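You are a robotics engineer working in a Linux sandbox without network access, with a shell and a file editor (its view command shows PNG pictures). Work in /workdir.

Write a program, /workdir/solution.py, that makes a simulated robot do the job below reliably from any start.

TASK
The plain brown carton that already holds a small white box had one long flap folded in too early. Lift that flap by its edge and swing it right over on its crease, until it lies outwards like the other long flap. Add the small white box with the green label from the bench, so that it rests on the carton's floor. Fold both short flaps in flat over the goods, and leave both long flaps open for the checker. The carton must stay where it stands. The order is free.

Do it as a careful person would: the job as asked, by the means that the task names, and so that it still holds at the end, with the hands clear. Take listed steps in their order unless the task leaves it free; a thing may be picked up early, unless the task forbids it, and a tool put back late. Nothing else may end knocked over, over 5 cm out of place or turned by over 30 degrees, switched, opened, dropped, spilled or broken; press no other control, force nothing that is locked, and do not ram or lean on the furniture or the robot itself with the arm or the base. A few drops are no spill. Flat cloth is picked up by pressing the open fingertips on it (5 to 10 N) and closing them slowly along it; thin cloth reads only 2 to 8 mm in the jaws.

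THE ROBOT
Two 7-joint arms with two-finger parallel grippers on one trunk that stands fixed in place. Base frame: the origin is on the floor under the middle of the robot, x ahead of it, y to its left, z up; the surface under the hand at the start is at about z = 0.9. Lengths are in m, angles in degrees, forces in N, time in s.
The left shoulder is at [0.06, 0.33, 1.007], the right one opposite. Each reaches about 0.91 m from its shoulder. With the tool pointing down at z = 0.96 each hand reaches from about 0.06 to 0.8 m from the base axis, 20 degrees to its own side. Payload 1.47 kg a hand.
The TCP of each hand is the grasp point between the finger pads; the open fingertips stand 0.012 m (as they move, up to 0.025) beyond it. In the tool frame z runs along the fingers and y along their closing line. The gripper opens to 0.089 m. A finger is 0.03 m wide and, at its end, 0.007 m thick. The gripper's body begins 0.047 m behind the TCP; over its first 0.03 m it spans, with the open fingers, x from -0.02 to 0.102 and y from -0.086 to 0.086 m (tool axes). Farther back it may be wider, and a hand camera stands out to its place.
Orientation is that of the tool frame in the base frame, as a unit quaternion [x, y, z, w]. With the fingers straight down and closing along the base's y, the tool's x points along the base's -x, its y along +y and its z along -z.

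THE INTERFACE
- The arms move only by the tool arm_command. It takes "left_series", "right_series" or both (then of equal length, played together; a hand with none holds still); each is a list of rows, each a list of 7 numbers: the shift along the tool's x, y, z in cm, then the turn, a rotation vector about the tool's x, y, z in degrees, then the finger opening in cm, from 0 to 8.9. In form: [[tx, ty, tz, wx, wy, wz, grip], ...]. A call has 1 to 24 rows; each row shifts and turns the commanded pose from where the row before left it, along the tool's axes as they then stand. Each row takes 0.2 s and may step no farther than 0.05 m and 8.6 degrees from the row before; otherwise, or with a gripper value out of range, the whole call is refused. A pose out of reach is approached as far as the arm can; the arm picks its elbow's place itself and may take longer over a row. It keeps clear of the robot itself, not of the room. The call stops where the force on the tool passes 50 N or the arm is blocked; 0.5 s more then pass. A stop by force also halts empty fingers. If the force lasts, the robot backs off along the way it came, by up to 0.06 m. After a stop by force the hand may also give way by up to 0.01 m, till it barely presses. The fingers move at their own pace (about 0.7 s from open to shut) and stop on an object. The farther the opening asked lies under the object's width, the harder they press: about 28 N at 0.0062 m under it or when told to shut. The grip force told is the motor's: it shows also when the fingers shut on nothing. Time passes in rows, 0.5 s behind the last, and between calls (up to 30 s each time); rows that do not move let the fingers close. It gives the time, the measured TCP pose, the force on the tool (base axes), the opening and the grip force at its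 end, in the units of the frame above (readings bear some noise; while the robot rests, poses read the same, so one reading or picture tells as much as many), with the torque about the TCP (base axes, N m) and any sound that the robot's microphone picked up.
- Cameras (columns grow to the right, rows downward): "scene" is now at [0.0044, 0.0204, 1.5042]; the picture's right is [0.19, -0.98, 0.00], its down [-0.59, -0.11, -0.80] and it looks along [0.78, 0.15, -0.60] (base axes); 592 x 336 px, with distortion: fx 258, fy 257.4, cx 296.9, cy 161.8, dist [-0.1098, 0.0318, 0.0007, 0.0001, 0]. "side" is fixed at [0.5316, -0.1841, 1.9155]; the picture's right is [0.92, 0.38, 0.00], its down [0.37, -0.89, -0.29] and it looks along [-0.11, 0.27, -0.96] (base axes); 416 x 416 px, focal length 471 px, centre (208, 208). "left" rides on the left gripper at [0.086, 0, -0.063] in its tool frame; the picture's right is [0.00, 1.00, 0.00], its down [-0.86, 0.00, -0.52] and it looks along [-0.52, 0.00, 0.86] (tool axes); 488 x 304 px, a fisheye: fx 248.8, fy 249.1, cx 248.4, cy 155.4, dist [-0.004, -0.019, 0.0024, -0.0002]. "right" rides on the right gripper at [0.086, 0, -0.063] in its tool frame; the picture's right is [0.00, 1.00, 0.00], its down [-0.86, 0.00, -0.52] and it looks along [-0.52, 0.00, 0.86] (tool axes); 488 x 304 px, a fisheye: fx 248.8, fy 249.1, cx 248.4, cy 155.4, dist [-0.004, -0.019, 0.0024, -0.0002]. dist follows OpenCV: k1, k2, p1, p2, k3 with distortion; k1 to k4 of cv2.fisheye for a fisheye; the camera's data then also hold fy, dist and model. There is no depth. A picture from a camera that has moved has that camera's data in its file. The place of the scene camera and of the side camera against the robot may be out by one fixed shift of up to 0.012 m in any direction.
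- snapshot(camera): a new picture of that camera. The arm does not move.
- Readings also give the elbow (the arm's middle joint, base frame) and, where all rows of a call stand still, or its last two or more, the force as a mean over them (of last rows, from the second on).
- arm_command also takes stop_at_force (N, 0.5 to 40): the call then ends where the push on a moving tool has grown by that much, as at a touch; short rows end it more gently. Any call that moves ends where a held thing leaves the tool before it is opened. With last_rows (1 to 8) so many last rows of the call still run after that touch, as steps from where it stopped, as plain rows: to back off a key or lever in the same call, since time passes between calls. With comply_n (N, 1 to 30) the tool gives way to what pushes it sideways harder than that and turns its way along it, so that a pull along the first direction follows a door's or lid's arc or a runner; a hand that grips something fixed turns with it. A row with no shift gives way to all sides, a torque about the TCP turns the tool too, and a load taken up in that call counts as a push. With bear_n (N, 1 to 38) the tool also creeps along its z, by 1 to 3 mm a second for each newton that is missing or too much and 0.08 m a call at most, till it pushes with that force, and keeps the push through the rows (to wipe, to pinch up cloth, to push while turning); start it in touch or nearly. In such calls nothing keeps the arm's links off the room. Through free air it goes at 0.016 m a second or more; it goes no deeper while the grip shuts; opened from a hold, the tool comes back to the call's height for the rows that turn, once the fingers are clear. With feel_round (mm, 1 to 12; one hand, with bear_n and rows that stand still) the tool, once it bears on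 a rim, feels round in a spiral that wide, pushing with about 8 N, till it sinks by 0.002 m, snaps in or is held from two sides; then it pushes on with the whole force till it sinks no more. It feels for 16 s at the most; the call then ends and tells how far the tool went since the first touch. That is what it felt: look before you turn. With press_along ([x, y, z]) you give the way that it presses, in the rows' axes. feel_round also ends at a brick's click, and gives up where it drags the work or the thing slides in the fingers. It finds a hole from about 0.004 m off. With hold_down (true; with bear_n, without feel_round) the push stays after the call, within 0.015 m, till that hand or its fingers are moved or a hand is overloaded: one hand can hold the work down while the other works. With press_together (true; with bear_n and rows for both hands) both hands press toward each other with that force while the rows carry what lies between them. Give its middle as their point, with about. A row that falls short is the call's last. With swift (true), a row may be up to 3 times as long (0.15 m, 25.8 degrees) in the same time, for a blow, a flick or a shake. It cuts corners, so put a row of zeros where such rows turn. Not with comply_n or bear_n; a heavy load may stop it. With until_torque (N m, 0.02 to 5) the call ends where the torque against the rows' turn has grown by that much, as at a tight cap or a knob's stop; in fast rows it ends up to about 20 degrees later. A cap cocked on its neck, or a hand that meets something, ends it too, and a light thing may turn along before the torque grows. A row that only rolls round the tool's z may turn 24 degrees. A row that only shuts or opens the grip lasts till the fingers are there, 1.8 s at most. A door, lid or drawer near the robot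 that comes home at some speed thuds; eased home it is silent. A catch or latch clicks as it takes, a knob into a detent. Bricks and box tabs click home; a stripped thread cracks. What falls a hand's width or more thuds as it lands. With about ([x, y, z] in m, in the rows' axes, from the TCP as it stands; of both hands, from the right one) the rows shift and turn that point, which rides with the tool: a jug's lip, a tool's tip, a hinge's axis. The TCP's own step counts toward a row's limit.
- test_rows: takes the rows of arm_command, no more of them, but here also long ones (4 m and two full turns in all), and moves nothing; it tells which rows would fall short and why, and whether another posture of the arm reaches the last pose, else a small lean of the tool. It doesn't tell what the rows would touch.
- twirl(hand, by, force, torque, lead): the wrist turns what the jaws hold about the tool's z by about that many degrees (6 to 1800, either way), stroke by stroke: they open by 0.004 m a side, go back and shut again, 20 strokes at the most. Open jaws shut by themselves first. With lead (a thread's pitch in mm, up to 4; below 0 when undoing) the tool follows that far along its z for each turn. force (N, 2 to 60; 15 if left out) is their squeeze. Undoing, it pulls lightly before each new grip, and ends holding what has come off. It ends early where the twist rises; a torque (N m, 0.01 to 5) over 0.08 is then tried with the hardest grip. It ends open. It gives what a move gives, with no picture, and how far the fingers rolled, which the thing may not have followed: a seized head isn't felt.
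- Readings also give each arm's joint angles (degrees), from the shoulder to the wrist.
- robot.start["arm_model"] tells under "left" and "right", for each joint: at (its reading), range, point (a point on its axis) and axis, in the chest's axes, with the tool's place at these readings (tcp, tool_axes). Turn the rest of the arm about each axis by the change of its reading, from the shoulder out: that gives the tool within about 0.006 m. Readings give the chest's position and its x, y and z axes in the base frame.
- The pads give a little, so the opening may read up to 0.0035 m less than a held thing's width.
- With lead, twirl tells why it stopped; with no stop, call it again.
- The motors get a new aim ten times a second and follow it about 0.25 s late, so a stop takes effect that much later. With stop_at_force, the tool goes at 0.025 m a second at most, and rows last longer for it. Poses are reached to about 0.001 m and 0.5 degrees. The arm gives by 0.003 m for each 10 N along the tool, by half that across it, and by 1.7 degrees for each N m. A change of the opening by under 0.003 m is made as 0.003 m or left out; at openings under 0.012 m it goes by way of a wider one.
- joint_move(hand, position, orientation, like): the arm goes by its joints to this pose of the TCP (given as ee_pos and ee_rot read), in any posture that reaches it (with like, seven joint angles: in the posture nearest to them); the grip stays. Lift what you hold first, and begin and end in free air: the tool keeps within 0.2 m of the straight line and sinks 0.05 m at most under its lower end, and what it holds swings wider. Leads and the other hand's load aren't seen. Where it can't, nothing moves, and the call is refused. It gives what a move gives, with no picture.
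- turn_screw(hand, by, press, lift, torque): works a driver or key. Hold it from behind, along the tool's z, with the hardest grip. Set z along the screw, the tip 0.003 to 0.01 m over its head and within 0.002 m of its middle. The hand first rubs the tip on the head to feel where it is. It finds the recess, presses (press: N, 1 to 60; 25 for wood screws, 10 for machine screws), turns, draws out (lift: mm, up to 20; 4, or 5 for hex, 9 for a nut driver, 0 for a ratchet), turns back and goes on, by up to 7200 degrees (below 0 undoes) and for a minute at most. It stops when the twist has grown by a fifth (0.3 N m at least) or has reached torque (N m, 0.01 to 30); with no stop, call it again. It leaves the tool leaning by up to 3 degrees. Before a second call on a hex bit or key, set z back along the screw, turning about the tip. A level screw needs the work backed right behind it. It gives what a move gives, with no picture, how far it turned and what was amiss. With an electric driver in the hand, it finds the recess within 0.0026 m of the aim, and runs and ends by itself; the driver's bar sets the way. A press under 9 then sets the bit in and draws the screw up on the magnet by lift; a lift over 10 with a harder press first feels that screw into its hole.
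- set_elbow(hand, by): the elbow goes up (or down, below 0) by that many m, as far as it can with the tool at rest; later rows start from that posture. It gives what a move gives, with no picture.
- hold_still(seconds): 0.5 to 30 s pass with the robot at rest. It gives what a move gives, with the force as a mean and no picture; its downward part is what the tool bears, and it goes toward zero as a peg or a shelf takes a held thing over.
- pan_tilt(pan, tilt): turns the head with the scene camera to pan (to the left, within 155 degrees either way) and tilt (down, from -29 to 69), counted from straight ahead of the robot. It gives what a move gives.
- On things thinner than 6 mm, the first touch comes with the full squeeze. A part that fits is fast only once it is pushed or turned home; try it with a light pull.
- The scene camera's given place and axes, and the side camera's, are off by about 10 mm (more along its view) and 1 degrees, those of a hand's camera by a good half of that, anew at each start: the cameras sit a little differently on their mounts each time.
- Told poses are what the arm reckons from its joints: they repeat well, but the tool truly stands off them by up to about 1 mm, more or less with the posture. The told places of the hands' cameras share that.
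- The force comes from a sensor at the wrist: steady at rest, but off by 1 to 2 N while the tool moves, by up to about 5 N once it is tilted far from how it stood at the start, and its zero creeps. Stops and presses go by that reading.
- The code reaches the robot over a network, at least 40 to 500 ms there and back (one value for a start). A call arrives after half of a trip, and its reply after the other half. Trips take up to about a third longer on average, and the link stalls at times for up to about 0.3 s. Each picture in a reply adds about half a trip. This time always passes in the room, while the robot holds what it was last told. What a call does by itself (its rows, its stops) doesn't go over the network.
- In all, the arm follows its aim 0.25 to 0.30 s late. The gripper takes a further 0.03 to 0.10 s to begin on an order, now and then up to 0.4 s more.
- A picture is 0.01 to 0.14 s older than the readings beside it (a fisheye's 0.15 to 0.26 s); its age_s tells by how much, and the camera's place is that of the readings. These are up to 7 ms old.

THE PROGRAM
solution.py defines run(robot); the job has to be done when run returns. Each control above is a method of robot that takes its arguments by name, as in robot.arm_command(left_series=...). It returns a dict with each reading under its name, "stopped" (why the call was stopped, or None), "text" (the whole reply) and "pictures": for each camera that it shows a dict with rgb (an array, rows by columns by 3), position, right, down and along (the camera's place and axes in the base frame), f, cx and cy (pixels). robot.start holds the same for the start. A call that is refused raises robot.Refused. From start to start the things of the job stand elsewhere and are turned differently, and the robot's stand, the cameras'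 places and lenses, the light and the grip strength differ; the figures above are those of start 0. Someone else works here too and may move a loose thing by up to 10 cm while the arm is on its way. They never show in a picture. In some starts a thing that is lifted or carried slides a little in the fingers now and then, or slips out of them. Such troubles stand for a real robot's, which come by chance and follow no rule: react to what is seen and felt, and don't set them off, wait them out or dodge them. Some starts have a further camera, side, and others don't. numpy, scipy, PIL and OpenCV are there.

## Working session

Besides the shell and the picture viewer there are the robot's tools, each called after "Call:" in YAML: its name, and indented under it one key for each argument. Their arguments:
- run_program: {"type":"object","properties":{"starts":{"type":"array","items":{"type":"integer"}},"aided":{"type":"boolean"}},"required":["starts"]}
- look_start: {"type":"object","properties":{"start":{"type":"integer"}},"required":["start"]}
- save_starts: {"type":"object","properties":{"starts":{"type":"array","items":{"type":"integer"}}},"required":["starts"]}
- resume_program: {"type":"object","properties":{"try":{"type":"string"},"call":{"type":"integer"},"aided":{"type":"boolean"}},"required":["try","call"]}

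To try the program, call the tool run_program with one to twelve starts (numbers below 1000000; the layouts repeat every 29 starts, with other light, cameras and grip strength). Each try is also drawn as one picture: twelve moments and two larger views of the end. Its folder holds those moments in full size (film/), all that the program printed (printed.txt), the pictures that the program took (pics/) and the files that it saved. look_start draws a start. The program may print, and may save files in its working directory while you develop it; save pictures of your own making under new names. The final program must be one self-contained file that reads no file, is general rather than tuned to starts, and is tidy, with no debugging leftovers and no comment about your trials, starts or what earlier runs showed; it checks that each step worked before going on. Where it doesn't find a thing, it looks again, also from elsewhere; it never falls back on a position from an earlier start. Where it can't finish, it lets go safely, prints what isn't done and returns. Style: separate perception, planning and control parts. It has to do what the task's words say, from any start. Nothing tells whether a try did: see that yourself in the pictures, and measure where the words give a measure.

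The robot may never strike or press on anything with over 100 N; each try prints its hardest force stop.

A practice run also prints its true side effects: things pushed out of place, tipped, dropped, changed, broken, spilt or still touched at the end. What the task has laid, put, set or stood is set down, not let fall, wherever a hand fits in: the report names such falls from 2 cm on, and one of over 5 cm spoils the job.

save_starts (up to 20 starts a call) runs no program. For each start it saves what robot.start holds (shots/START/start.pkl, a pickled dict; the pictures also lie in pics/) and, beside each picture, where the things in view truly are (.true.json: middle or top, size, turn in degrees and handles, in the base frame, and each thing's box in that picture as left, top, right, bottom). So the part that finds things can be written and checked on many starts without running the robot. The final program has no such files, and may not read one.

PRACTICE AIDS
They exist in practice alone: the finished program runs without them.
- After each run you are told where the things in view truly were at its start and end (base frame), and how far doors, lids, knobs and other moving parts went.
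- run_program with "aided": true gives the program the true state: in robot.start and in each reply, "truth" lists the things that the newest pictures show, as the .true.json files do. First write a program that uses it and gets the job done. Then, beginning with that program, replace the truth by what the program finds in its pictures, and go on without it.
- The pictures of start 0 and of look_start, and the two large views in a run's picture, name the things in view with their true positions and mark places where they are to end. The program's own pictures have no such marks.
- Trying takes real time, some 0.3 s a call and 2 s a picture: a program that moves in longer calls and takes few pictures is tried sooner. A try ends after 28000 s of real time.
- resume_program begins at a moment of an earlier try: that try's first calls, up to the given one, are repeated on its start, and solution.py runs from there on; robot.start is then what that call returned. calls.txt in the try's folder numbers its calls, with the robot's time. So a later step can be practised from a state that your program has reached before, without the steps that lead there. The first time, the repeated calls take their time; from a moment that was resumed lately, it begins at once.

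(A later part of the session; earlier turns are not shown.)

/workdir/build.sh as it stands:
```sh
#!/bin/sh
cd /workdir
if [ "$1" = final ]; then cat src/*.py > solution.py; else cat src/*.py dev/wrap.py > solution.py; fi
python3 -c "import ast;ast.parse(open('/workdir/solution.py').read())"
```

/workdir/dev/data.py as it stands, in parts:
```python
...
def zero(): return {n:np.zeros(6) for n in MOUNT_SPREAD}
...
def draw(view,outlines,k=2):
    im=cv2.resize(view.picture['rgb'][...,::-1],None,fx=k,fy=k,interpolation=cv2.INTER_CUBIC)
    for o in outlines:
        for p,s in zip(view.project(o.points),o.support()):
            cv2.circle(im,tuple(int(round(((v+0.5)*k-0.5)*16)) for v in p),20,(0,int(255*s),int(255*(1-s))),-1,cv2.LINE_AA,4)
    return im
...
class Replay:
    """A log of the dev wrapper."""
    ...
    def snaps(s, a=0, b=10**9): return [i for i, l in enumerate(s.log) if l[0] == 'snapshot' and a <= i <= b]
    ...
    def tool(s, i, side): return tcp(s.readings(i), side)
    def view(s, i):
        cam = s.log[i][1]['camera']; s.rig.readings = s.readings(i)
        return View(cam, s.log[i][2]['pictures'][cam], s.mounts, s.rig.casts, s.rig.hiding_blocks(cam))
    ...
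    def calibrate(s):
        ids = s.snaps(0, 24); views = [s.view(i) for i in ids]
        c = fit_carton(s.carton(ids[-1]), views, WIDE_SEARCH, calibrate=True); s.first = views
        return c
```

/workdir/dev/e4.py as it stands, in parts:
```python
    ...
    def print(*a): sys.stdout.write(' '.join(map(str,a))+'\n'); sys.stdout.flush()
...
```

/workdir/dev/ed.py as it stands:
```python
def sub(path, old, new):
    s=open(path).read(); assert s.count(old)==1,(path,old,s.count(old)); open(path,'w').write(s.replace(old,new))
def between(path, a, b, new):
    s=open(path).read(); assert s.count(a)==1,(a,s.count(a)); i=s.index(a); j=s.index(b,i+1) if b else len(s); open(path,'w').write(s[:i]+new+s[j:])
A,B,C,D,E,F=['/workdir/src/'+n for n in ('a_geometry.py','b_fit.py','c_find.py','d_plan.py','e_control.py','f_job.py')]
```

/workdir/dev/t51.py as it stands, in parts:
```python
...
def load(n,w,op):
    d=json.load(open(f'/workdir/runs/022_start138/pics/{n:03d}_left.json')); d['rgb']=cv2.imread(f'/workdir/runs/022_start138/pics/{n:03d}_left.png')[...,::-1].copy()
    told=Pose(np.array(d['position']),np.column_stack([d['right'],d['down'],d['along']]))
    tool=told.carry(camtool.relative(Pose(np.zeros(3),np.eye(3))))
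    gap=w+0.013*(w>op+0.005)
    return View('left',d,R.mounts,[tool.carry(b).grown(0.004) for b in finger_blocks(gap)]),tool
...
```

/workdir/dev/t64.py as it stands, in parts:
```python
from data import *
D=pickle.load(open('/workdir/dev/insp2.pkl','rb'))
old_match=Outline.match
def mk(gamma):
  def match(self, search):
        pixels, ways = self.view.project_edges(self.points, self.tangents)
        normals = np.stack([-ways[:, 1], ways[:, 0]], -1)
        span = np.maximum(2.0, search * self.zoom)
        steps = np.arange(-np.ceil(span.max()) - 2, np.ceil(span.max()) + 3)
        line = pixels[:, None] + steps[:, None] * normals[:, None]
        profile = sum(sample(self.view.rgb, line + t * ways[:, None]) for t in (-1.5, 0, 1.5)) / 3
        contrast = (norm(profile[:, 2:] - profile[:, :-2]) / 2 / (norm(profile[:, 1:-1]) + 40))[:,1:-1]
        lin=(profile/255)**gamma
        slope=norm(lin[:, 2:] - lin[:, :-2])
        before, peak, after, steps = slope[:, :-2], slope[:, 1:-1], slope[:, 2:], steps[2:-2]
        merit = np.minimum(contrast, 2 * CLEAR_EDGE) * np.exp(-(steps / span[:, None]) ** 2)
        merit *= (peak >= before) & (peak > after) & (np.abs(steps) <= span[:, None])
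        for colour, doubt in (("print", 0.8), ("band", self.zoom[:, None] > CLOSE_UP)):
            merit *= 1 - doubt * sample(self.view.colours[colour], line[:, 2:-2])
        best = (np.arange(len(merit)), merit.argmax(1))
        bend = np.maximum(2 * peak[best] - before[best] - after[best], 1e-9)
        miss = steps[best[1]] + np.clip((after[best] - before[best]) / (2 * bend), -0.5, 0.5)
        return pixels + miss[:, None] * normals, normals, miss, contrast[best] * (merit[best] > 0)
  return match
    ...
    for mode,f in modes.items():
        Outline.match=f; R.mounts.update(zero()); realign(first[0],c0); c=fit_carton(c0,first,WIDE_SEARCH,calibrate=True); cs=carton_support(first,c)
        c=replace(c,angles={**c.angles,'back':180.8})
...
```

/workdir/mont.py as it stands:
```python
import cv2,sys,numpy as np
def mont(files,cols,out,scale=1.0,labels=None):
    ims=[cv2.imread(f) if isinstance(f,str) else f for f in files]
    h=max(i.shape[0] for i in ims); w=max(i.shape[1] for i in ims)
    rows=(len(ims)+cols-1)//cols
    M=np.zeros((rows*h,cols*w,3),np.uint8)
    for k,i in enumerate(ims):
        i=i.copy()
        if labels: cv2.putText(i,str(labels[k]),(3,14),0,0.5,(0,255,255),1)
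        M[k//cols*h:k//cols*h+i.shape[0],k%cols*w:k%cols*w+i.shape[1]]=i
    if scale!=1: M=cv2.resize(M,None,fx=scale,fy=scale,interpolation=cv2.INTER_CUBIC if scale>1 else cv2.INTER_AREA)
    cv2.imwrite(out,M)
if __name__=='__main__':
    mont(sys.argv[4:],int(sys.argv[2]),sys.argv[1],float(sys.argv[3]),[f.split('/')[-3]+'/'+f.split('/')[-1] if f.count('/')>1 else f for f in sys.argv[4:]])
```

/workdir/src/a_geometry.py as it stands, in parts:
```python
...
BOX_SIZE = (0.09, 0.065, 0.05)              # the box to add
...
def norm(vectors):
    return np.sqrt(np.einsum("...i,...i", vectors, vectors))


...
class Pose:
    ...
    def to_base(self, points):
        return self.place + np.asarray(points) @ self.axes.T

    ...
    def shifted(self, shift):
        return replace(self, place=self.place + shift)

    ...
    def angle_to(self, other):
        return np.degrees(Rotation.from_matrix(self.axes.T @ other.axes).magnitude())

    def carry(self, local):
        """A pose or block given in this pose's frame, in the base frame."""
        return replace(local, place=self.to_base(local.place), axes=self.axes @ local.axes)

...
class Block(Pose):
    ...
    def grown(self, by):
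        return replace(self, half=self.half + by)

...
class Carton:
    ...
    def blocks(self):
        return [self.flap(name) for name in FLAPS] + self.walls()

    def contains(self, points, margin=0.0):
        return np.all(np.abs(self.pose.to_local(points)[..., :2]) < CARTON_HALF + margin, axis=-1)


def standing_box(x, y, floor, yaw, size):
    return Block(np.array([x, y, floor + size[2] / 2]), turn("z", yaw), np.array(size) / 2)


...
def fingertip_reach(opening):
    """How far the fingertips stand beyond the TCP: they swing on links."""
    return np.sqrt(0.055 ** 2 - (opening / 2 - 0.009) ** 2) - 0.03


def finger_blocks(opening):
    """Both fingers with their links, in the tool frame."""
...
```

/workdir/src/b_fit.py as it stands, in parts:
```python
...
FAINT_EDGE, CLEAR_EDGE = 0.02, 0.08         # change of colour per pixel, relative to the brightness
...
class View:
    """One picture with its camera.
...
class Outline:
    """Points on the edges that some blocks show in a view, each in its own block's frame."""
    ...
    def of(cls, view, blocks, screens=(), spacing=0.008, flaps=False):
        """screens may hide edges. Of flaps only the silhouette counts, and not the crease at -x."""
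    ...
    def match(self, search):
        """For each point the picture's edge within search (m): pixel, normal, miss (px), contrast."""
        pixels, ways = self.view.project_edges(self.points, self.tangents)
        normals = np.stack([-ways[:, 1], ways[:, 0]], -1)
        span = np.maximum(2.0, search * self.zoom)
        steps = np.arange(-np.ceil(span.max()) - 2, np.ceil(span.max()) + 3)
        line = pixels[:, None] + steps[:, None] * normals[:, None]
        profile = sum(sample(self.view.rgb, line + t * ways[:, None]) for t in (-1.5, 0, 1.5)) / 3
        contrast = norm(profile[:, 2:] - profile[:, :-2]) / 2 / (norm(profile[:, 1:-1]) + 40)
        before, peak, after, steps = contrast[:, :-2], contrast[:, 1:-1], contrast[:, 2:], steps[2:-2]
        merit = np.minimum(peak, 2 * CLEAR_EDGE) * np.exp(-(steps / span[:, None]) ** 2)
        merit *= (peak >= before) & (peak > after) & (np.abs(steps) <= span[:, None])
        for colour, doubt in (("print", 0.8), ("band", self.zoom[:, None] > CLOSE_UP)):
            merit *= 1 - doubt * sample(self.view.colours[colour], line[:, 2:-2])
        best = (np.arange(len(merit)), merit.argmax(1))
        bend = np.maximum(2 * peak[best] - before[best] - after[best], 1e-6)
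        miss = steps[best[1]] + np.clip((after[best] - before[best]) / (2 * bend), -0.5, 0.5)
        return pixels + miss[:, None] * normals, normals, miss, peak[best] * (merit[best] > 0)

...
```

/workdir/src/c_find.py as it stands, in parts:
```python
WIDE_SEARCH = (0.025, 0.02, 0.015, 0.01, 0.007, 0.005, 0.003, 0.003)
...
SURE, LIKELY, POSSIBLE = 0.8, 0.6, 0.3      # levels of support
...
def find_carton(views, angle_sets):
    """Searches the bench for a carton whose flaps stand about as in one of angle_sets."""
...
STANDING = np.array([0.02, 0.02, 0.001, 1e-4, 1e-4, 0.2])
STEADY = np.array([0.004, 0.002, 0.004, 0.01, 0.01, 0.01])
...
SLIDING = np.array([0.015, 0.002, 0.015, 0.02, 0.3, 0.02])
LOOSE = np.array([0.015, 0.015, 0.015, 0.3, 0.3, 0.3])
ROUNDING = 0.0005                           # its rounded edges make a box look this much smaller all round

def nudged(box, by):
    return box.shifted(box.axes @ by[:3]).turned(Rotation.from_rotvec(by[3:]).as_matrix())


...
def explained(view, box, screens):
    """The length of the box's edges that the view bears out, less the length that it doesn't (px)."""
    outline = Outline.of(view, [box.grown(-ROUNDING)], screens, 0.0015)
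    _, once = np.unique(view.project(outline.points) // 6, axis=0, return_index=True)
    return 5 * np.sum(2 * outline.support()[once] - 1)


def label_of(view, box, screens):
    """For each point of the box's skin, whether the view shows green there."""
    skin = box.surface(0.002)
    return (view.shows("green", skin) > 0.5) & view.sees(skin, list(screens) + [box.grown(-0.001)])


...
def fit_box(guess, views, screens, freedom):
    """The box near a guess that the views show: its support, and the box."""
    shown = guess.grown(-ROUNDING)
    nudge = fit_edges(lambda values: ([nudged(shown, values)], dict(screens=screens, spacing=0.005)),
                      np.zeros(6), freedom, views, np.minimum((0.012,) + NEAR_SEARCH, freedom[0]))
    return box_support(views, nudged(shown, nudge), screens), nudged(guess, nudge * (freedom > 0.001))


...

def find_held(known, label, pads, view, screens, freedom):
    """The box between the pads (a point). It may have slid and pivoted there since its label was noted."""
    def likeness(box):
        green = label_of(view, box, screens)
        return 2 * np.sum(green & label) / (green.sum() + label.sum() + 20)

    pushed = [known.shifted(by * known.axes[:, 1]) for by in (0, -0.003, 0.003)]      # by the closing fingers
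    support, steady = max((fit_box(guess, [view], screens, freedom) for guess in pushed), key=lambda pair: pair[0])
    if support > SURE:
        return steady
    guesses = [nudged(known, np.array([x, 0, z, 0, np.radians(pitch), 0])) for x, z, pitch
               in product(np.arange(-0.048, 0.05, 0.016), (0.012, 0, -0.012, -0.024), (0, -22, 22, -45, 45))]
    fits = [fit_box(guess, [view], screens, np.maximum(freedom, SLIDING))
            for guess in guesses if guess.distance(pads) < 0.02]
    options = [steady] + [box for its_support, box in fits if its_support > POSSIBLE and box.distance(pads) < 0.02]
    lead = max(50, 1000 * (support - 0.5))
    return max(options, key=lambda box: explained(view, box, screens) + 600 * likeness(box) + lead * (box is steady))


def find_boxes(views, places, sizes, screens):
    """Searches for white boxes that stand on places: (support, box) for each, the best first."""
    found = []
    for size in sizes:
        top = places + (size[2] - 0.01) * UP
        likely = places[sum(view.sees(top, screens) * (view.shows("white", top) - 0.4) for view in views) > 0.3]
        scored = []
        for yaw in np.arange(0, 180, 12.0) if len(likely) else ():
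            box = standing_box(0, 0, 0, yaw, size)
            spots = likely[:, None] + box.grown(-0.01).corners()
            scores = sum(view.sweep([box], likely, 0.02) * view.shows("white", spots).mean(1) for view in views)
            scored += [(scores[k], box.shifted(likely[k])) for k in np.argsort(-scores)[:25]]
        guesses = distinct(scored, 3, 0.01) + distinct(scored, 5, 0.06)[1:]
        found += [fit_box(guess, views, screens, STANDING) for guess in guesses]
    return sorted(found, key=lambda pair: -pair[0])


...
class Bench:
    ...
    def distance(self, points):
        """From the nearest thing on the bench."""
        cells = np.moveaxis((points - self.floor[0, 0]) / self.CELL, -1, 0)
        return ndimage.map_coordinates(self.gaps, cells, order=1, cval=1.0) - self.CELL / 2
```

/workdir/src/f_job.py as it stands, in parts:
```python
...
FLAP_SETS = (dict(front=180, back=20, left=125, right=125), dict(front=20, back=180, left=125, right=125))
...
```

```bash
cd /workdir/dev; grep -l held2 *.py; cat mkheld.py; for f in $(grep -l held2 t*.py | tail -2); do echo "### $f"; cat $f; done; grep -n "find_box ->" /workdir/runs/021_start134/out.txt | head -4
```

```text
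mkheld.py
t33.py
t34.py
t35.py
t52.py
from data import *
import re
out=[]
if os.path.exists('/workdir/dev/held2.pkl'): out=pickle.load(open('/workdir/dev/held2.pkl','rb'))
done={o['run'] for o in out}
for d in sorted(glob.glob('/workdir/runs/'+sys.argv[1])):
    run=d.split('/')[-1]
    if run in done or not os.path.exists(d+'/log.pkl'): continue
    R=None; ref=None
    def rec(i):
        v=R.view(i); return dict(run=run,i=i,name=v.name,pic=v.picture,mounts=dict(R.mounts),blocks=v.robot_blocks,tool=R.tool(i,v.name),box=R.box(i),carton=R.carton(i))
    for l in open(d+'/out.txt'):
        m=re.search(r'#(\d+) track_box',l)
        if m: ref=int(m.group(1)); refrec=None
        m=re.search(r'#(\d+) find_held.*tilt[0-2](\.0)?$',l.strip())
        if m:
            if R is None: R=Replay(run); R.calibrate()
            refrec=refrec or rec(ref)
            out.append(dict(rec(int(m.group(1))),ref=refrec))
pickle.dump(out,open('/workdir/dev/held2.pkl','wb')); print(len(out))
### t35.py
from data import *
H=pickle.load(open('/workdir/dev/held2.pkl','rb')); V=lambda h:View(h['name'],h['pic'],h['mounts'],h['blocks']); last=None
for h in H:
    r=h['ref']; scr=h['carton'].blocks()
    if r is not last:
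        rb=fit_box(r['box'],[V(r)],scr,STANDING)[1]; label=label_of(V(r),rb,scr); last=r; print('\n',h['run'],label.sum(),end=': ')
    v=V(h); s,b=fit_box(h['box'],[v],scr,STEADY); g=label_of(v,b,scr)
    print('%.2f/%.2f'%(s,2*np.sum(g&label)/(g.sum()+label.sum()+20)),end=' ')
### t52.py
from data import *
H=pickle.load(open('/workdir/dev/held2.pkl','rb')); mode=sys.argv[1]; part=int(sys.argv[2]); step=int(sys.argv[3]); rng=np.random.default_rng(0)
old={}; exec(''.join(open(f).read() for f in sorted(glob.glob('/workdir/src_bak4/*.py'))),old)
CS={}
def casts(run):
    if run not in CS: CS[run]=Replay(run).rig.casts
    return CS[run]
V=lambda h:View(h['name'],h['pic'],h['mounts'],casts(h['run']),h['blocks'])
VO=lambda h:old['View'](h['name'],h['pic'],h['mounts'],h['blocks'])
errs={'old':[],'new':[]}
for h in H[part::step]:
    h['blocks']=[h['tool'].carry(k).grown(0.004) for k in finger_blocks(0.064+0.013)]+[k for k in h['blocks'] if k.half[0]>0.05]
    v=V(h); b=h['box']; tool=h['tool']; scr=h['carton'].blocks(); r=h['ref']
    if abs(b.axes[:,1]@tool.axes[:,1])<0.95 or b.distance(tool.place)>0.01: continue
    pads=tool.to_base((0,0,fingertip_reach(0.065)-0.01))
    t=fit_box(b,[v],scr,STEADY)[1]
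    if mode=='same': known=t
    elif mode=='side': known=nudged(t,np.array([rng.uniform(-.002,.002),rng.choice([-1,1])*rng.uniform(.002,.005),rng.uniform(-.002,.002),0,0,0]))
    else:
        for _ in range(50):
            big=rng.random()<0.4
            known=nudged(t,np.array([rng.uniform(-1,1)*(0.04 if big else 0.012),0,rng.uniform(-0.003,0.015),0,np.radians(rng.uniform(-1,1)*(40 if big else 12)),0]))
            if known.distance(pads)<0.0: break
    label=label_of(V(r),fit_box(r['box'],[V(r)],scr,STANDING)[1],scr)
    for k,f in (('old',old['find_held']),('new',find_held)):
        r=f(known,label,pads,v if k=='new' else VO(h),scr,STEADY); errs[k].append((norm(r.place-b.place),r.angle_to(b)))
    if max(errs['old'][-1][0],errs['new'][-1][0])>0.005: print(h['run'],h['i'],'old %.4f %.1f new %.4f %.1f'%(*errs['old'][-1],*errs['new'][-1]))
for k in errs: print(mode,k,len(errs[k]),np.percentile(errs[k],[50,90,100],axis=0).round(4).tolist())
21:    #59 find_box -> [0.891, Box([0.406, 0.0379, 0.925] y4 tilt0 h50)] (0.6s)
47:    #109 find_box -> [0.319, Box([0.5303, -0.2329, 0.989] y90 tilt0 h50)] (4.3s)
54:    #118 find_box -> [0.718, Box([0.5315, -0.1079, 0.929] y30 tilt0 h50)] (4.2s)
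60:    #125 find_box -> [0.376, Box([0.7458, 0.2091, 0.9325] y39 tilt0 h65)] (3.0s)
```

```bash
cd /workdir/dev; python3 - <<'E'
from ed import *
between(B,'        contrast = norm(profile[:, 2:] - profile[:, :-2]) / 2','        for colour, doubt in','''        slope = norm(profile[:, 2:] - profile[:, :-2]) / 2
        before, peak, after, steps = slope[:, :-2], slope[:, 1:-1], slope[:, 2:], steps[2:-2]
        contrast = peak / (norm(profile[:, 2:-2]) + 40)
        merit = np.minimum(contrast, 2 * CLEAR_EDGE) * np.exp(-(steps / span[:, None]) ** 2)
        merit *= (peak >= before) & (peak > after) & (np.abs(steps) <= span[:, None])
''')
sub(B,'normals, miss, peak[best] * (merit[best] > 0)','normals, miss, contrast[best] * (merit[best] > 0)')
E
diff ../src/b_fit.py ../src_bak5/b_fit.py
sed -e 's/src_bak4/src_bak5/' -e "s/VO=lambda h:.*/VO=lambda h:old['View'](h['name'],h['pic'],h['mounts'],casts(h['run']),h['blocks'])/" t52.py > t66.py
python3 -c "
import pickle,sys; sys.path.insert(0,'.')
from data import *
print(len(pickle.load(open('held2.pkl','rb'))))"
(timeout 500 python3 t66.py same 0 1 > /tmp/o1 2>&1 & timeout 500 python3 t66.py side 0 2 > /tmp/o2 2>&1; wait); cat /tmp/o1 /tmp/o2
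```

```text
188,191c188,190
<         slope = norm(profile[:, 2:] - profile[:, :-2]) / 2
<         before, peak, after, steps = slope[:, :-2], slope[:, 1:-1], slope[:, 2:], steps[2:-2]
<         contrast = peak / (norm(profile[:, 2:-2]) + 40)
<         merit = np.minimum(contrast, 2 * CLEAR_EDGE) * np.exp(-(steps / span[:, None]) ** 2)
---
>         contrast = norm(profile[:, 2:] - profile[:, :-2]) / 2 / (norm(profile[:, 1:-1]) + 40)
>         before, peak, after, steps = contrast[:, :-2], contrast[:, 1:-1], contrast[:, 2:], steps[2:-2]
>         merit = np.minimum(peak, 2 * CLEAR_EDGE) * np.exp(-(steps / span[:, None]) ** 2)
198c197
<         return pixels + miss[:, None] * normals, normals, miss, contrast[best] * (merit[best] > 0)
---
>         return pixels + miss[:, None] * normals, normals, miss, peak[best] * (merit[best] > 0)
285
same old 284 [[0.0022, 0.4706], [0.0031, 0.8698], [0.0046, 2.0641]]
same new 284 [[0.0024, 0.4632], [0.0034, 0.8817], [0.0049, 2.1123]]
side old 143 [[0.0022, 0.4861], [0.003, 0.9117], [0.0046, 1.6272]]
side new 143 [[0.0024, 0.4898], [0.0033, 0.9133], [0.0049, 1.5878]]
```

```bash
cd /workdir/dev; cat > t67.py <<'E'
from data import *
import data
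H=pickle.load(open('/workdir/dev/held2.pkl','rb'))
old={}; exec(''.join(open(f).read() for f in sorted(glob.glob('/workdir/src_bak5/*.py'))),old)
CS={}
def casts(run):
    if run not in CS: CS[run]=Replay(run).rig.casts
    return CS[run]
res={}
for h in H:
    h['blocks']=[h['tool'].carry(k).grown(0.004) for k in finger_blocks(0.064+0.013)]+[k for k in h['blocks'] if k.half[0]>0.05]
    v=View(h['name'],h['pic'],h['mounts'],casts(h['run']),h['blocks']); b=h['box']; scr=h['carton'].blocks()
    for k in ('old',0.0005,0.0007,0.0009,0.0011):
        if k!='old': data.ROUNDING=k
        s,t=(old['fit_box'] if k=='old' else fit_box)(b,[v],scr,STEADY*[3,1,3,1,1,1])
        res.setdefault(k,[]).append((s,*(1000*(t.place-b.place)@h['tool'].axes)))
for k,a in res.items(): a=np.array(a); print(k,'sup',np.percentile(a[:,0],[0,5,50]),'mean',a[:,1:].mean(0),'sd',a[:,1:].std(0))
E
cat > t68.py <<'E'
from data import *
import data
D=pickle.load(open('/workdir/dev/insp2.pkl','rb'))
old={}; exec(''.join(open(f).read() for f in sorted(glob.glob('/workdir/src_bak5/*.py'))),old)
runs=sorted({d['run'] for d in D}); res={}
for run in runs:
    R=Replay(run); snaps=R.snaps(); first=[R.view(i) for i in snaps[:7]]
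    sup,c0=find_carton(first[:3],FLAP_SETS)
    done=set(); picks=[]
    for d in D:
        if d['run']!=run or d['h']!=50 or d['sup']<0.68 or abs(d['at'][2]-0.928)>0.008 or (run,d['a'])==('021_start134',109): continue
        ins=bool(c0.contains(d['at']))
        if (ins,) in done and not ins: continue
        done.add((ins,)); picks.append((d,ins,[R.view(i) for i in R.snaps(d['a'],d['b'])]))
    for k in ('old',0.0005,0.0007,0.0009):
        G=old if k=='old' else vars(data)
        if k in('old',0.0005):
            R.mounts.update(zero()); G['realign'](first[0],c0); c=G['fit_carton'](c0,first,WIDE_SEARCH,calibrate=True)
            res.setdefault((k,'carton'),[]).append((G['carton_support'](first,c),c.angles['front'],c.angles['left'],c.angles['right']))
            c=replace(c,angles={**c.angles,'back':180.8})
        if k!='old': data.ROUNDING=k
        for d,ins,vs in picks:
            box=standing_box(*d['at'][:2],0.904 if ins else 0.9,d['yaw'],BOX_SIZE)
            s,b=G['fit_box'](box,vs,c.blocks(),STANDING); s2,b2=G['fit_box'](b,vs,c.blocks(),LOOSE)
            res.setdefault((k,'in' if ins else 'out'),[]).append((s,s2-s,(b2.place[2]-box.place[2])*1000,np.degrees(np.arccos(min(1,b2.axes[2,2])))))
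for k in sorted(res,key=lambda k:k[1]): print(k,*np.percentile(res[k],[0,10,50,100],axis=0).T.round(2))
E
(timeout 550 python3 t67.py > /tmp/o1 2>&1 & timeout 550 python3 t68.py > /tmp/o2 2>&1; wait); cat /tmp/o1 /tmp/o2
```

```text
old sup [0.626 0.774 0.874] mean [-1.137  0.975  1.227] sd [0.954 0.745 0.668]
0.0005 sup [0.634 0.774 0.872] mean [-1.301  0.969  1.473] sd [0.939 0.756 0.679]
0.0007 sup [0.649 0.772 0.873] mean [-0.823  0.977  0.918] sd [1.035 0.748 0.68 ]
0.0009 sup [0.65  0.773 0.872] mean [-0.337  0.982  0.368] sd [1.039 0.737 0.684]
0.0011 sup [0.652 0.773 0.872] mean [ 0.153  0.988 -0.185] sd [1.051 0.729 0.691]
('old', 'carton') [0.88 0.91 0.92 0.94] [180.02 180.4  180.86 181.56] [123.18 124.78 125.32 126.37] [122.47 123.83 124.54 125.09]
(0.0005, 'carton') [0.88 0.91 0.92 0.95] [180.31 180.53 180.94 181.74] [122.44 124.78 125.18 126.49] [122.94 124.13 124.56 125.14]
('old', 'in') [0.7  0.76 0.79 0.87] [-0.    0.    0.03  0.14] [-0.82  2.53  3.41  6.28] [0.47 1.13 2.79 7.49]
(0.0005, 'in') [0.75 0.76 0.8  0.92] [-0.01  0.    0.04  0.12] [-4.15 -0.54  0.34  2.52] [0.37 1.25 2.61 6.31]
(0.0007, 'in') [0.76 0.78 0.81 0.91] [-0.02  0.    0.03  0.13] [-3.28  0.29  1.24  2.77] [0.36 1.13 2.73 6.08]
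(0.0009, 'in') [0.76 0.78 0.81 0.89] [-0.01  0.    0.02  0.13] [-2.38  1.18  2.06  3.3 ] [0.28 1.48 2.82 4.72]
('old', 'out') [0.74 0.8  0.86 0.92] [-0.04 -0.01  0.    0.05] [-2.25 -1.32 -0.19  1.79] [0.06 0.4  1.71 4.1 ]
(0.0005, 'out') [0.75 0.8  0.86 0.91] [-0.05 -0.01  0.    0.04] [-2.6  -1.72 -0.85  0.35] [0.14 0.34 1.33 4.35]
(0.0007, 'out') [0.74 0.81 0.86 0.93] [-0.07 -0.01  0.    0.06] [-2.19 -1.24 -0.13  1.36] [0.23 0.42 1.53 4.39]
(0.0009, 'out') [0.74 0.8  0.86 0.94] [-0.02 -0.01  0.01  0.09] [-1.62 -0.1   0.65  2.47] [0.04 0.55 2.09 4.32]
```

```bash
cd /workdir/dev; python3 - <<'E'
from ed import *
sub(C,'ROUNDING = 0.0005 ','ROUNDING = 0.0008 ')
E
grep -n "ROUNDING" ../src/*.py
(timeout 560 python3 t66.py slide 0 6 > /tmp/o1 2>&1 & timeout 560 python3 t66.py slide 3 6 > /tmp/o2 2>&1; wait); cat /tmp/o1 /tmp/o2
```

```text
../src/c_find.py:94:ROUNDING = 0.0008                           # its rounded edges make a box look this much smaller all round
../src/c_find.py:125:    outline = Outline.of(view, [box.grown(-ROUNDING)], screens, 0.0015)
../src/c_find.py:145:    shown = guess.grown(-ROUNDING)
013_start49 73 old 0.0026 0.3 new 0.0127 18.3
slide old 48 [[0.0021, 0.7964], [0.003, 1.9427], [0.0044, 6.1772]]
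slide new 48 [[0.0016, 0.7821], [0.0025, 2.1006], [0.0127, 18.2521]]
slide old 46 [[0.0024, 0.6322], [0.0033, 1.437], [0.0046, 2.3442]]
slide new 46 [[0.0017, 0.7059], [0.0028, 1.486], [0.0045, 2.5671]]
```

```bash
cd /workdir/dev; (timeout 570 python3 t66.py slide 1 3 > /tmp/o1 2>&1 & timeout 570 python3 t66.py slide 2 3 > /tmp/o2 2>&1; wait); cat /tmp/o1 /tmp/o2
```

```text
(no output)
```

```bash
cd /workdir/dev; (python3 -u t66.py slide 1 3 > /tmp/o1 2>&1 & python3 -u t66.py slide 2 3 > /tmp/o2 2>&1; wait); cat /tmp/o1 /tmp/o2
```

```text
Still running in the background as job /tmp/bash_jobs.1000/f12194715b37 (pid 9068).
```

```bash
cat /tmp/o1 /tmp/o2; cd /workdir; ./build.sh
```

```text
010_start7 119 old 0.0059 1.7 new 0.0049 1.7
013_start49 76 old 0.0019 5.1 new 0.0123 18.3
slide old 95 [[0.0023, 0.6349], [0.0032, 1.606], [0.0059, 5.505]]
slide new 95 [[0.0017, 0.6651], [0.0027, 1.7315], [0.0123, 18.3223]]
014_start55 149 old 0.0092 9.4 new 0.0018 5.2
slide old 95 [[0.0022, 0.6856], [0.0032, 1.7251], [0.0092, 9.4375]]
slide new 95 [[0.0018, 0.6924], [0.0027, 1.6343], [0.0038, 5.7812]]
```

```bash
cd /workdir/dev; cat > t69.py <<'E'
from data import *
H=pickle.load(open('/workdir/dev/held2.pkl','rb'))
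old={}; exec(''.join(open(f).read() for f in sorted(glob.glob('/workdir/src_bak5/*.py'))),old)
cs=Replay('013_start49').rig.casts; ims=[]
for h in H:
    if h['run']!='013_start49' or h['i'] not in (73,76): continue
    h['blocks']=[h['tool'].carry(k).grown(0.004) for k in finger_blocks(0.064+0.013)]+[k for k in h['blocks'] if k.half[0]>0.05]
    V=lambda h:View(h['name'],h['pic'],h['mounts'],cs,h['blocks']); v=V(h); b=h['box']; scr=h['carton'].blocks(); r=h['ref']; tool=h['tool']
    label=label_of(V(r),fit_box(r['box'],[V(r)],scr,STANDING)[1],scr); pads=tool.to_base((0,0,fingertip_reach(0.065)-0.01))
    def likeness(box):
        green = label_of(v, box, scr); return 2 * np.sum(green & label) / (green.sum() + label.sum() + 20)
    t=fit_box(b,[v],scr,STEADY)[1]
    fits=[fit_box(nudged(t,np.array([x,0,z,0,np.radians(p),0])),[v],scr,SLIDING) for x,z,p in product((-.016,0,.016),(.012,0,-.012),(0,-22,22))]
    fits=sorted(fits,key=lambda f:-(explained(v,f[1],scr)+600*likeness(f[1]))); shown=[]
    for s,f in fits:
        if any(f.angle_to(g)<3 and norm(f.place-g.place)<0.003 for g in shown) or len(shown)>3: continue
        shown.append(f); print(h['i'],'%.2f expl %.0f like %.2f err %.4f %.1f'%(s,explained(v,f,scr),likeness(f),norm(f.place-b.place),f.angle_to(b)),label.sum())
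    bad=max(shown,key=lambda f:-abs(f.angle_to(b)-18.3))
    ims+=[draw(v,[Outline.of(v,[f.grown(-ROUNDING)],scr,0.003)],2)[150:,200:800] for f in (t,bad)]
mont(ims,2,'/workdir/v/a.png',1.0)
E
python3 t69.py
```

```text
73 0.88 expl 630 like 0.00 err 0.0020 0.3 9
73 0.79 expl 430 like 0.00 err 0.0021 4.7 9
73 0.78 expl 418 like 0.00 err 0.0125 18.2 9
73 0.62 expl 251 like 0.05 err 0.0041 11.8 9
76 0.87 expl 647 like 0.00 err 0.0012 0.7 9
76 0.76 expl 409 like 0.00 err 0.0014 5.0 9
76 0.67 expl 320 like 0.00 err 0.0111 14.2 9
76 0.71 expl 299 like 0.00 err 0.0085 17.6 9
```

```bash
cd /workdir/dev; python3 - <<'E'
from ed import *
between(C,'def find_held(','def find_boxes(','''def find_held(known, label, pads, view, screens, freedom):
    """The box between the pads (a point). It may have slid and pivoted there since its label was noted."""
    pushed = [known.shifted(by * known.axes[:, 1]) for by in (0, -0.003, 0.003)]      # by the closing fingers
    support, steady = max((fit_box(guess, [view], screens, freedom) for guess in pushed), key=lambda pair: pair[0])
    if support > SURE:
        return steady

    def merit(box):
        green = label_of(view, box, screens)
        likeness = 2 * np.sum(green & label) / (green.sum() + label.sum() + 20)
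        return explained(view, box, screens) + 600 * likeness + max(50, 1000 * (support - 0.5)) * (box is steady)

    def slid_from(box, *steps):
        guesses = [nudged(box, np.array([x, 0, z, 0, np.radians(pitch), 0])) for x, z, pitch in product(*steps)]
        fits = [fit_box(guess, [view], screens, np.maximum(freedom, SLIDING))
                for guess in guesses if guess.distance(pads) < 0.02]
        return [slid for its_support, slid in fits if its_support > POSSIBLE and slid.distance(pads) < 0.02]

    options = slid_from(known, np.arange(-0.048, 0.05, 0.016), (0.012, 0, -0.012, -0.024), (0, -22, 22, -45, 45))
    rough = max([steady] + options, key=merit)
    return max([rough] + slid_from(rough, (-0.008, 0, 0.008), (-0.006, 0, 0.006), (-18, -9, 9, 18)), key=merit)


''')
s=open('t66.py').read()
s=s.replace("for k,f in (('old',old['find_held']),('new',find_held)):","for k,f in (('new',find_held),):").replace("errs={'old':[],'new':[]}","errs={'new':[]}")
s=s.replace("    if max(errs['old'][-1][0],errs['new'][-1][0])>0.005: print(h['run'],h['i'],'old %.4f %.1f new %.4f %.1f'%(*errs['old'][-1],*errs['new'][-1]))","    if errs['new'][-1][0]>0.004 or errs['new'][-1][1]>4: print(h['run'],h['i'],'new %.4f %.1f'%errs['new'][-1])")
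open('t70.py','w').write(s)
E
( (python3 -u t70.py slide 1 3; python3 -u t70.py slide 0 6; python3 -u t70.py side 0 2) > /tmp/o1 2>&1 & (python3 -u t70.py slide 2 3; python3 -u t70.py same 0 1) > /tmp/o2 2>&1; wait); cat /tmp/o1 /tmp/o2
```

```text
Still running in the background as job /tmp/bash_jobs.1000/934d33cf473d (pid 9370).
```

```bash
cat /tmp/o1 /tmp/o2; cd /workdir; ./build.sh
```

```text
010_start7 119 new 0.0049 1.7
013_start49 76 new 0.0120 18.3
014_start53 96 new 0.0041 1.1
014_start57 91 new 0.0016 5.5
slide new 95 [[0.0017, 0.7085], [0.0027, 1.7576], [0.012, 18.272]]
013_start49 73 new 0.0127 18.2
014_start53 82 new 0.0042 1.6
014_start54 74 new 0.0026 5.1
slide new 48 [[0.0017, 0.7821], [0.0025, 1.6561], [0.0127, 18.2476]]
014_start53 82 new 0.0041 0.8
014_start53 96 new 0.0041 1.0
side new 143 [[0.0017, 0.4792], [0.0026, 0.9008], [0.0041, 1.5767]]
014_start55 149 new 0.0018 5.2
014_start57 75 new 0.0014 4.7
014_start57 94 new 0.0016 5.8
slide new 95 [[0.0018, 0.6924], [0.0027, 1.669], [0.0038, 5.7812]]
010_start7 109 new 0.0041 1.0
014_start53 82 new 0.0041 0.8
014_start53 96 new 0.0042 1.0
same new 284 [[0.0017, 0.4571], [0.0026, 0.8784], [0.0042, 2.0878]]
```

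```bash
cd /workdir/dev; cat > t71.py <<'E'
from data import *
import data
H=pickle.load(open('/workdir/dev/held2.pkl','rb')); rng=np.random.default_rng(0); CS={}
def casts(run):
    if run not in CS: CS[run]=Replay(run).rig.casts
    return CS[run]
V=lambda h:View(h['name'],h['pic'],h['mounts'],casts(h['run']),h['blocks'])
rows=[]
for h in H[int(sys.argv[1])::2]:
    h['blocks']=[h['tool'].carry(k).grown(0.004) for k in finger_blocks(0.064+0.013)]+[k for k in h['blocks'] if k.half[0]>0.05]
    v=V(h); b=h['box']; tool=h['tool']; scr=h['carton'].blocks(); r=h['ref']
    if abs(b.axes[:,1]@tool.axes[:,1])<0.95 or b.distance(tool.place)>0.01: continue
    pads=tool.to_base((0,0,fingertip_reach(0.065)-0.01)); s0,t=fit_box(b,[v],scr,STEADY)
    label=label_of(V(r),fit_box(r['box'],[V(r)],scr,STANDING)[1],scr)
    def merit(box):
        green = label_of(v, box, scr); return explained(v,box,scr)+600*2 * np.sum(green & label) / (green.sum() + label.sum() + 20)
    m0=merit(t); rows.append((h['run'],h['i'],s0,0,0,0,0,0))
    for _ in range(8):
        big=rng.random()<0.4
        known=nudged(t,np.array([rng.uniform(-1,1)*(0.04 if big else 0.012),0,rng.uniform(-0.003,0.015),0,np.radians(rng.uniform(-1,1)*(40 if big else 12)),0]))
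        if known.distance(pads)>0: continue
        s,st=fit_box(known,[v],scr,STEADY); rows.append((h['run'],h['i'],s,m0-merit(st),norm(st.place-t.place),st.angle_to(t),norm(st.place-known.place),st.angle_to(known)))
pickle.dump(rows,open('/tmp/r%s.pkl'%sys.argv[1],'wb'))
E
(python3 t71.py 0 & python3 t71.py 1; wait); python3 - <<'E'
import pickle,numpy as np
np.set_printoptions(precision=2,suppress=True,linewidth=200)
rows=pickle.load(open('/tmp/r0.pkl','rb'))+pickle.load(open('/tmp/r1.pkl','rb'))
true=[r[2] for r in rows if r[4]==0]; print('true sup',np.percentile(true,[0,2,5,10,25,50]))
bad=[r for r in rows if r[4]>0.005 or r[5]>8]; print(len(rows)-len(true),len(bad))
kept=[r for r in bad if r[2]>0.8 or max(50,1000*(r[2]-0.5))>r[3]]; print('kept wrongly',len(kept))
for r in kept: print(r[0],r[1],'sup %.2f gap %.0f err %.4f %.1f moved %.4f %.1f'%r[2:])
E
```

```text
true sup [0.69 0.75 0.78 0.8  0.84 0.87]
2226 1828
kept wrongly 15
010_start10 64 sup 0.79 gap 238 err 0.0111 5.8 moved 0.0033 0.3
010_start10 64 sup 0.85 gap 493 err 0.0070 2.5 moved 0.0042 0.1
013_start49 111 sup 0.68 gap 132 err 0.0092 3.7 moved 0.0060 1.2
013_start49 111 sup 0.68 gap 145 err 0.0093 3.7 moved 0.0042 1.3
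014_start57 78 sup 0.90 gap 61 err 0.0041 8.7 moved 0.0060 0.1
014_start57 78 sup 0.82 gap 105 err 0.0170 6.5 moved 0.0044 0.1
014_start57 78 sup 0.89 gap 50 err 0.0052 7.6 moved 0.0091 0.1
014_start57 91 sup 0.81 gap 96 err 0.0094 3.8 moved 0.0038 0.1
010_start10 127 sup 0.78 gap 200 err 0.0109 10.6 moved 0.0045 0.4
010_start7 109 sup 0.80 gap 568 err 0.0035 9.2 moved 0.0069 0.1
010_start7 109 sup 0.81 gap 363 err 0.0124 9.4 moved 0.0026 0.2
014_start57 75 sup 0.75 gap 181 err 0.0059 19.7 moved 0.0033 0.1
014_start57 81 sup 0.84 gap 117 err 0.0026 9.5 moved 0.0057 0.2
014_start57 87 sup 0.89 gap 81 err 0.0037 8.7 moved 0.0059 0.1
014_start57 87 sup 0.78 gap 120 err 0.0109 6.5 moved 0.0061 0.1
```

```bash
cd /workdir; cp src_bak5/c_find.py src/c_find.py; sed -i 's/^ROUNDING = 0.0005 /ROUNDING = 0.0008 /' src/c_find.py; diff -r src src_bak5; ./build.sh
```

```text
diff -r src/b_fit.py src_bak5/b_fit.py
188,191c188,190
<         slope = norm(profile[:, 2:] - profile[:, :-2]) / 2
<         before, peak, after, steps = slope[:, :-2], slope[:, 1:-1], slope[:, 2:], steps[2:-2]
<         contrast = peak / (norm(profile[:, 2:-2]) + 40)
<         merit = np.minimum(contrast, 2 * CLEAR_EDGE) * np.exp(-(steps / span[:, None]) ** 2)
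---
>         contrast = norm(profile[:, 2:] - profile[:, :-2]) / 2 / (norm(profile[:, 1:-1]) + 40)
>         before, peak, after, steps = contrast[:, :-2], contrast[:, 1:-1], contrast[:, 2:], steps[2:-2]
>         merit = np.minimum(peak, 2 * CLEAR_EDGE) * np.exp(-(steps / span[:, None]) ** 2)
198c197
<         return pixels + miss[:, None] * normals, normals, miss, contrast[best] * (merit[best] > 0)
---
>         return pixels + miss[:, None] * normals, normals, miss, peak[best] * (merit[best] > 0)
diff -r src/c_find.py src_bak5/c_find.py
94c94
< ROUNDING = 0.0008                           # its rounded edges make a box look this much smaller all round
---
> ROUNDING = 0.0005                           # its rounded edges make a box look this much smaller all round
```

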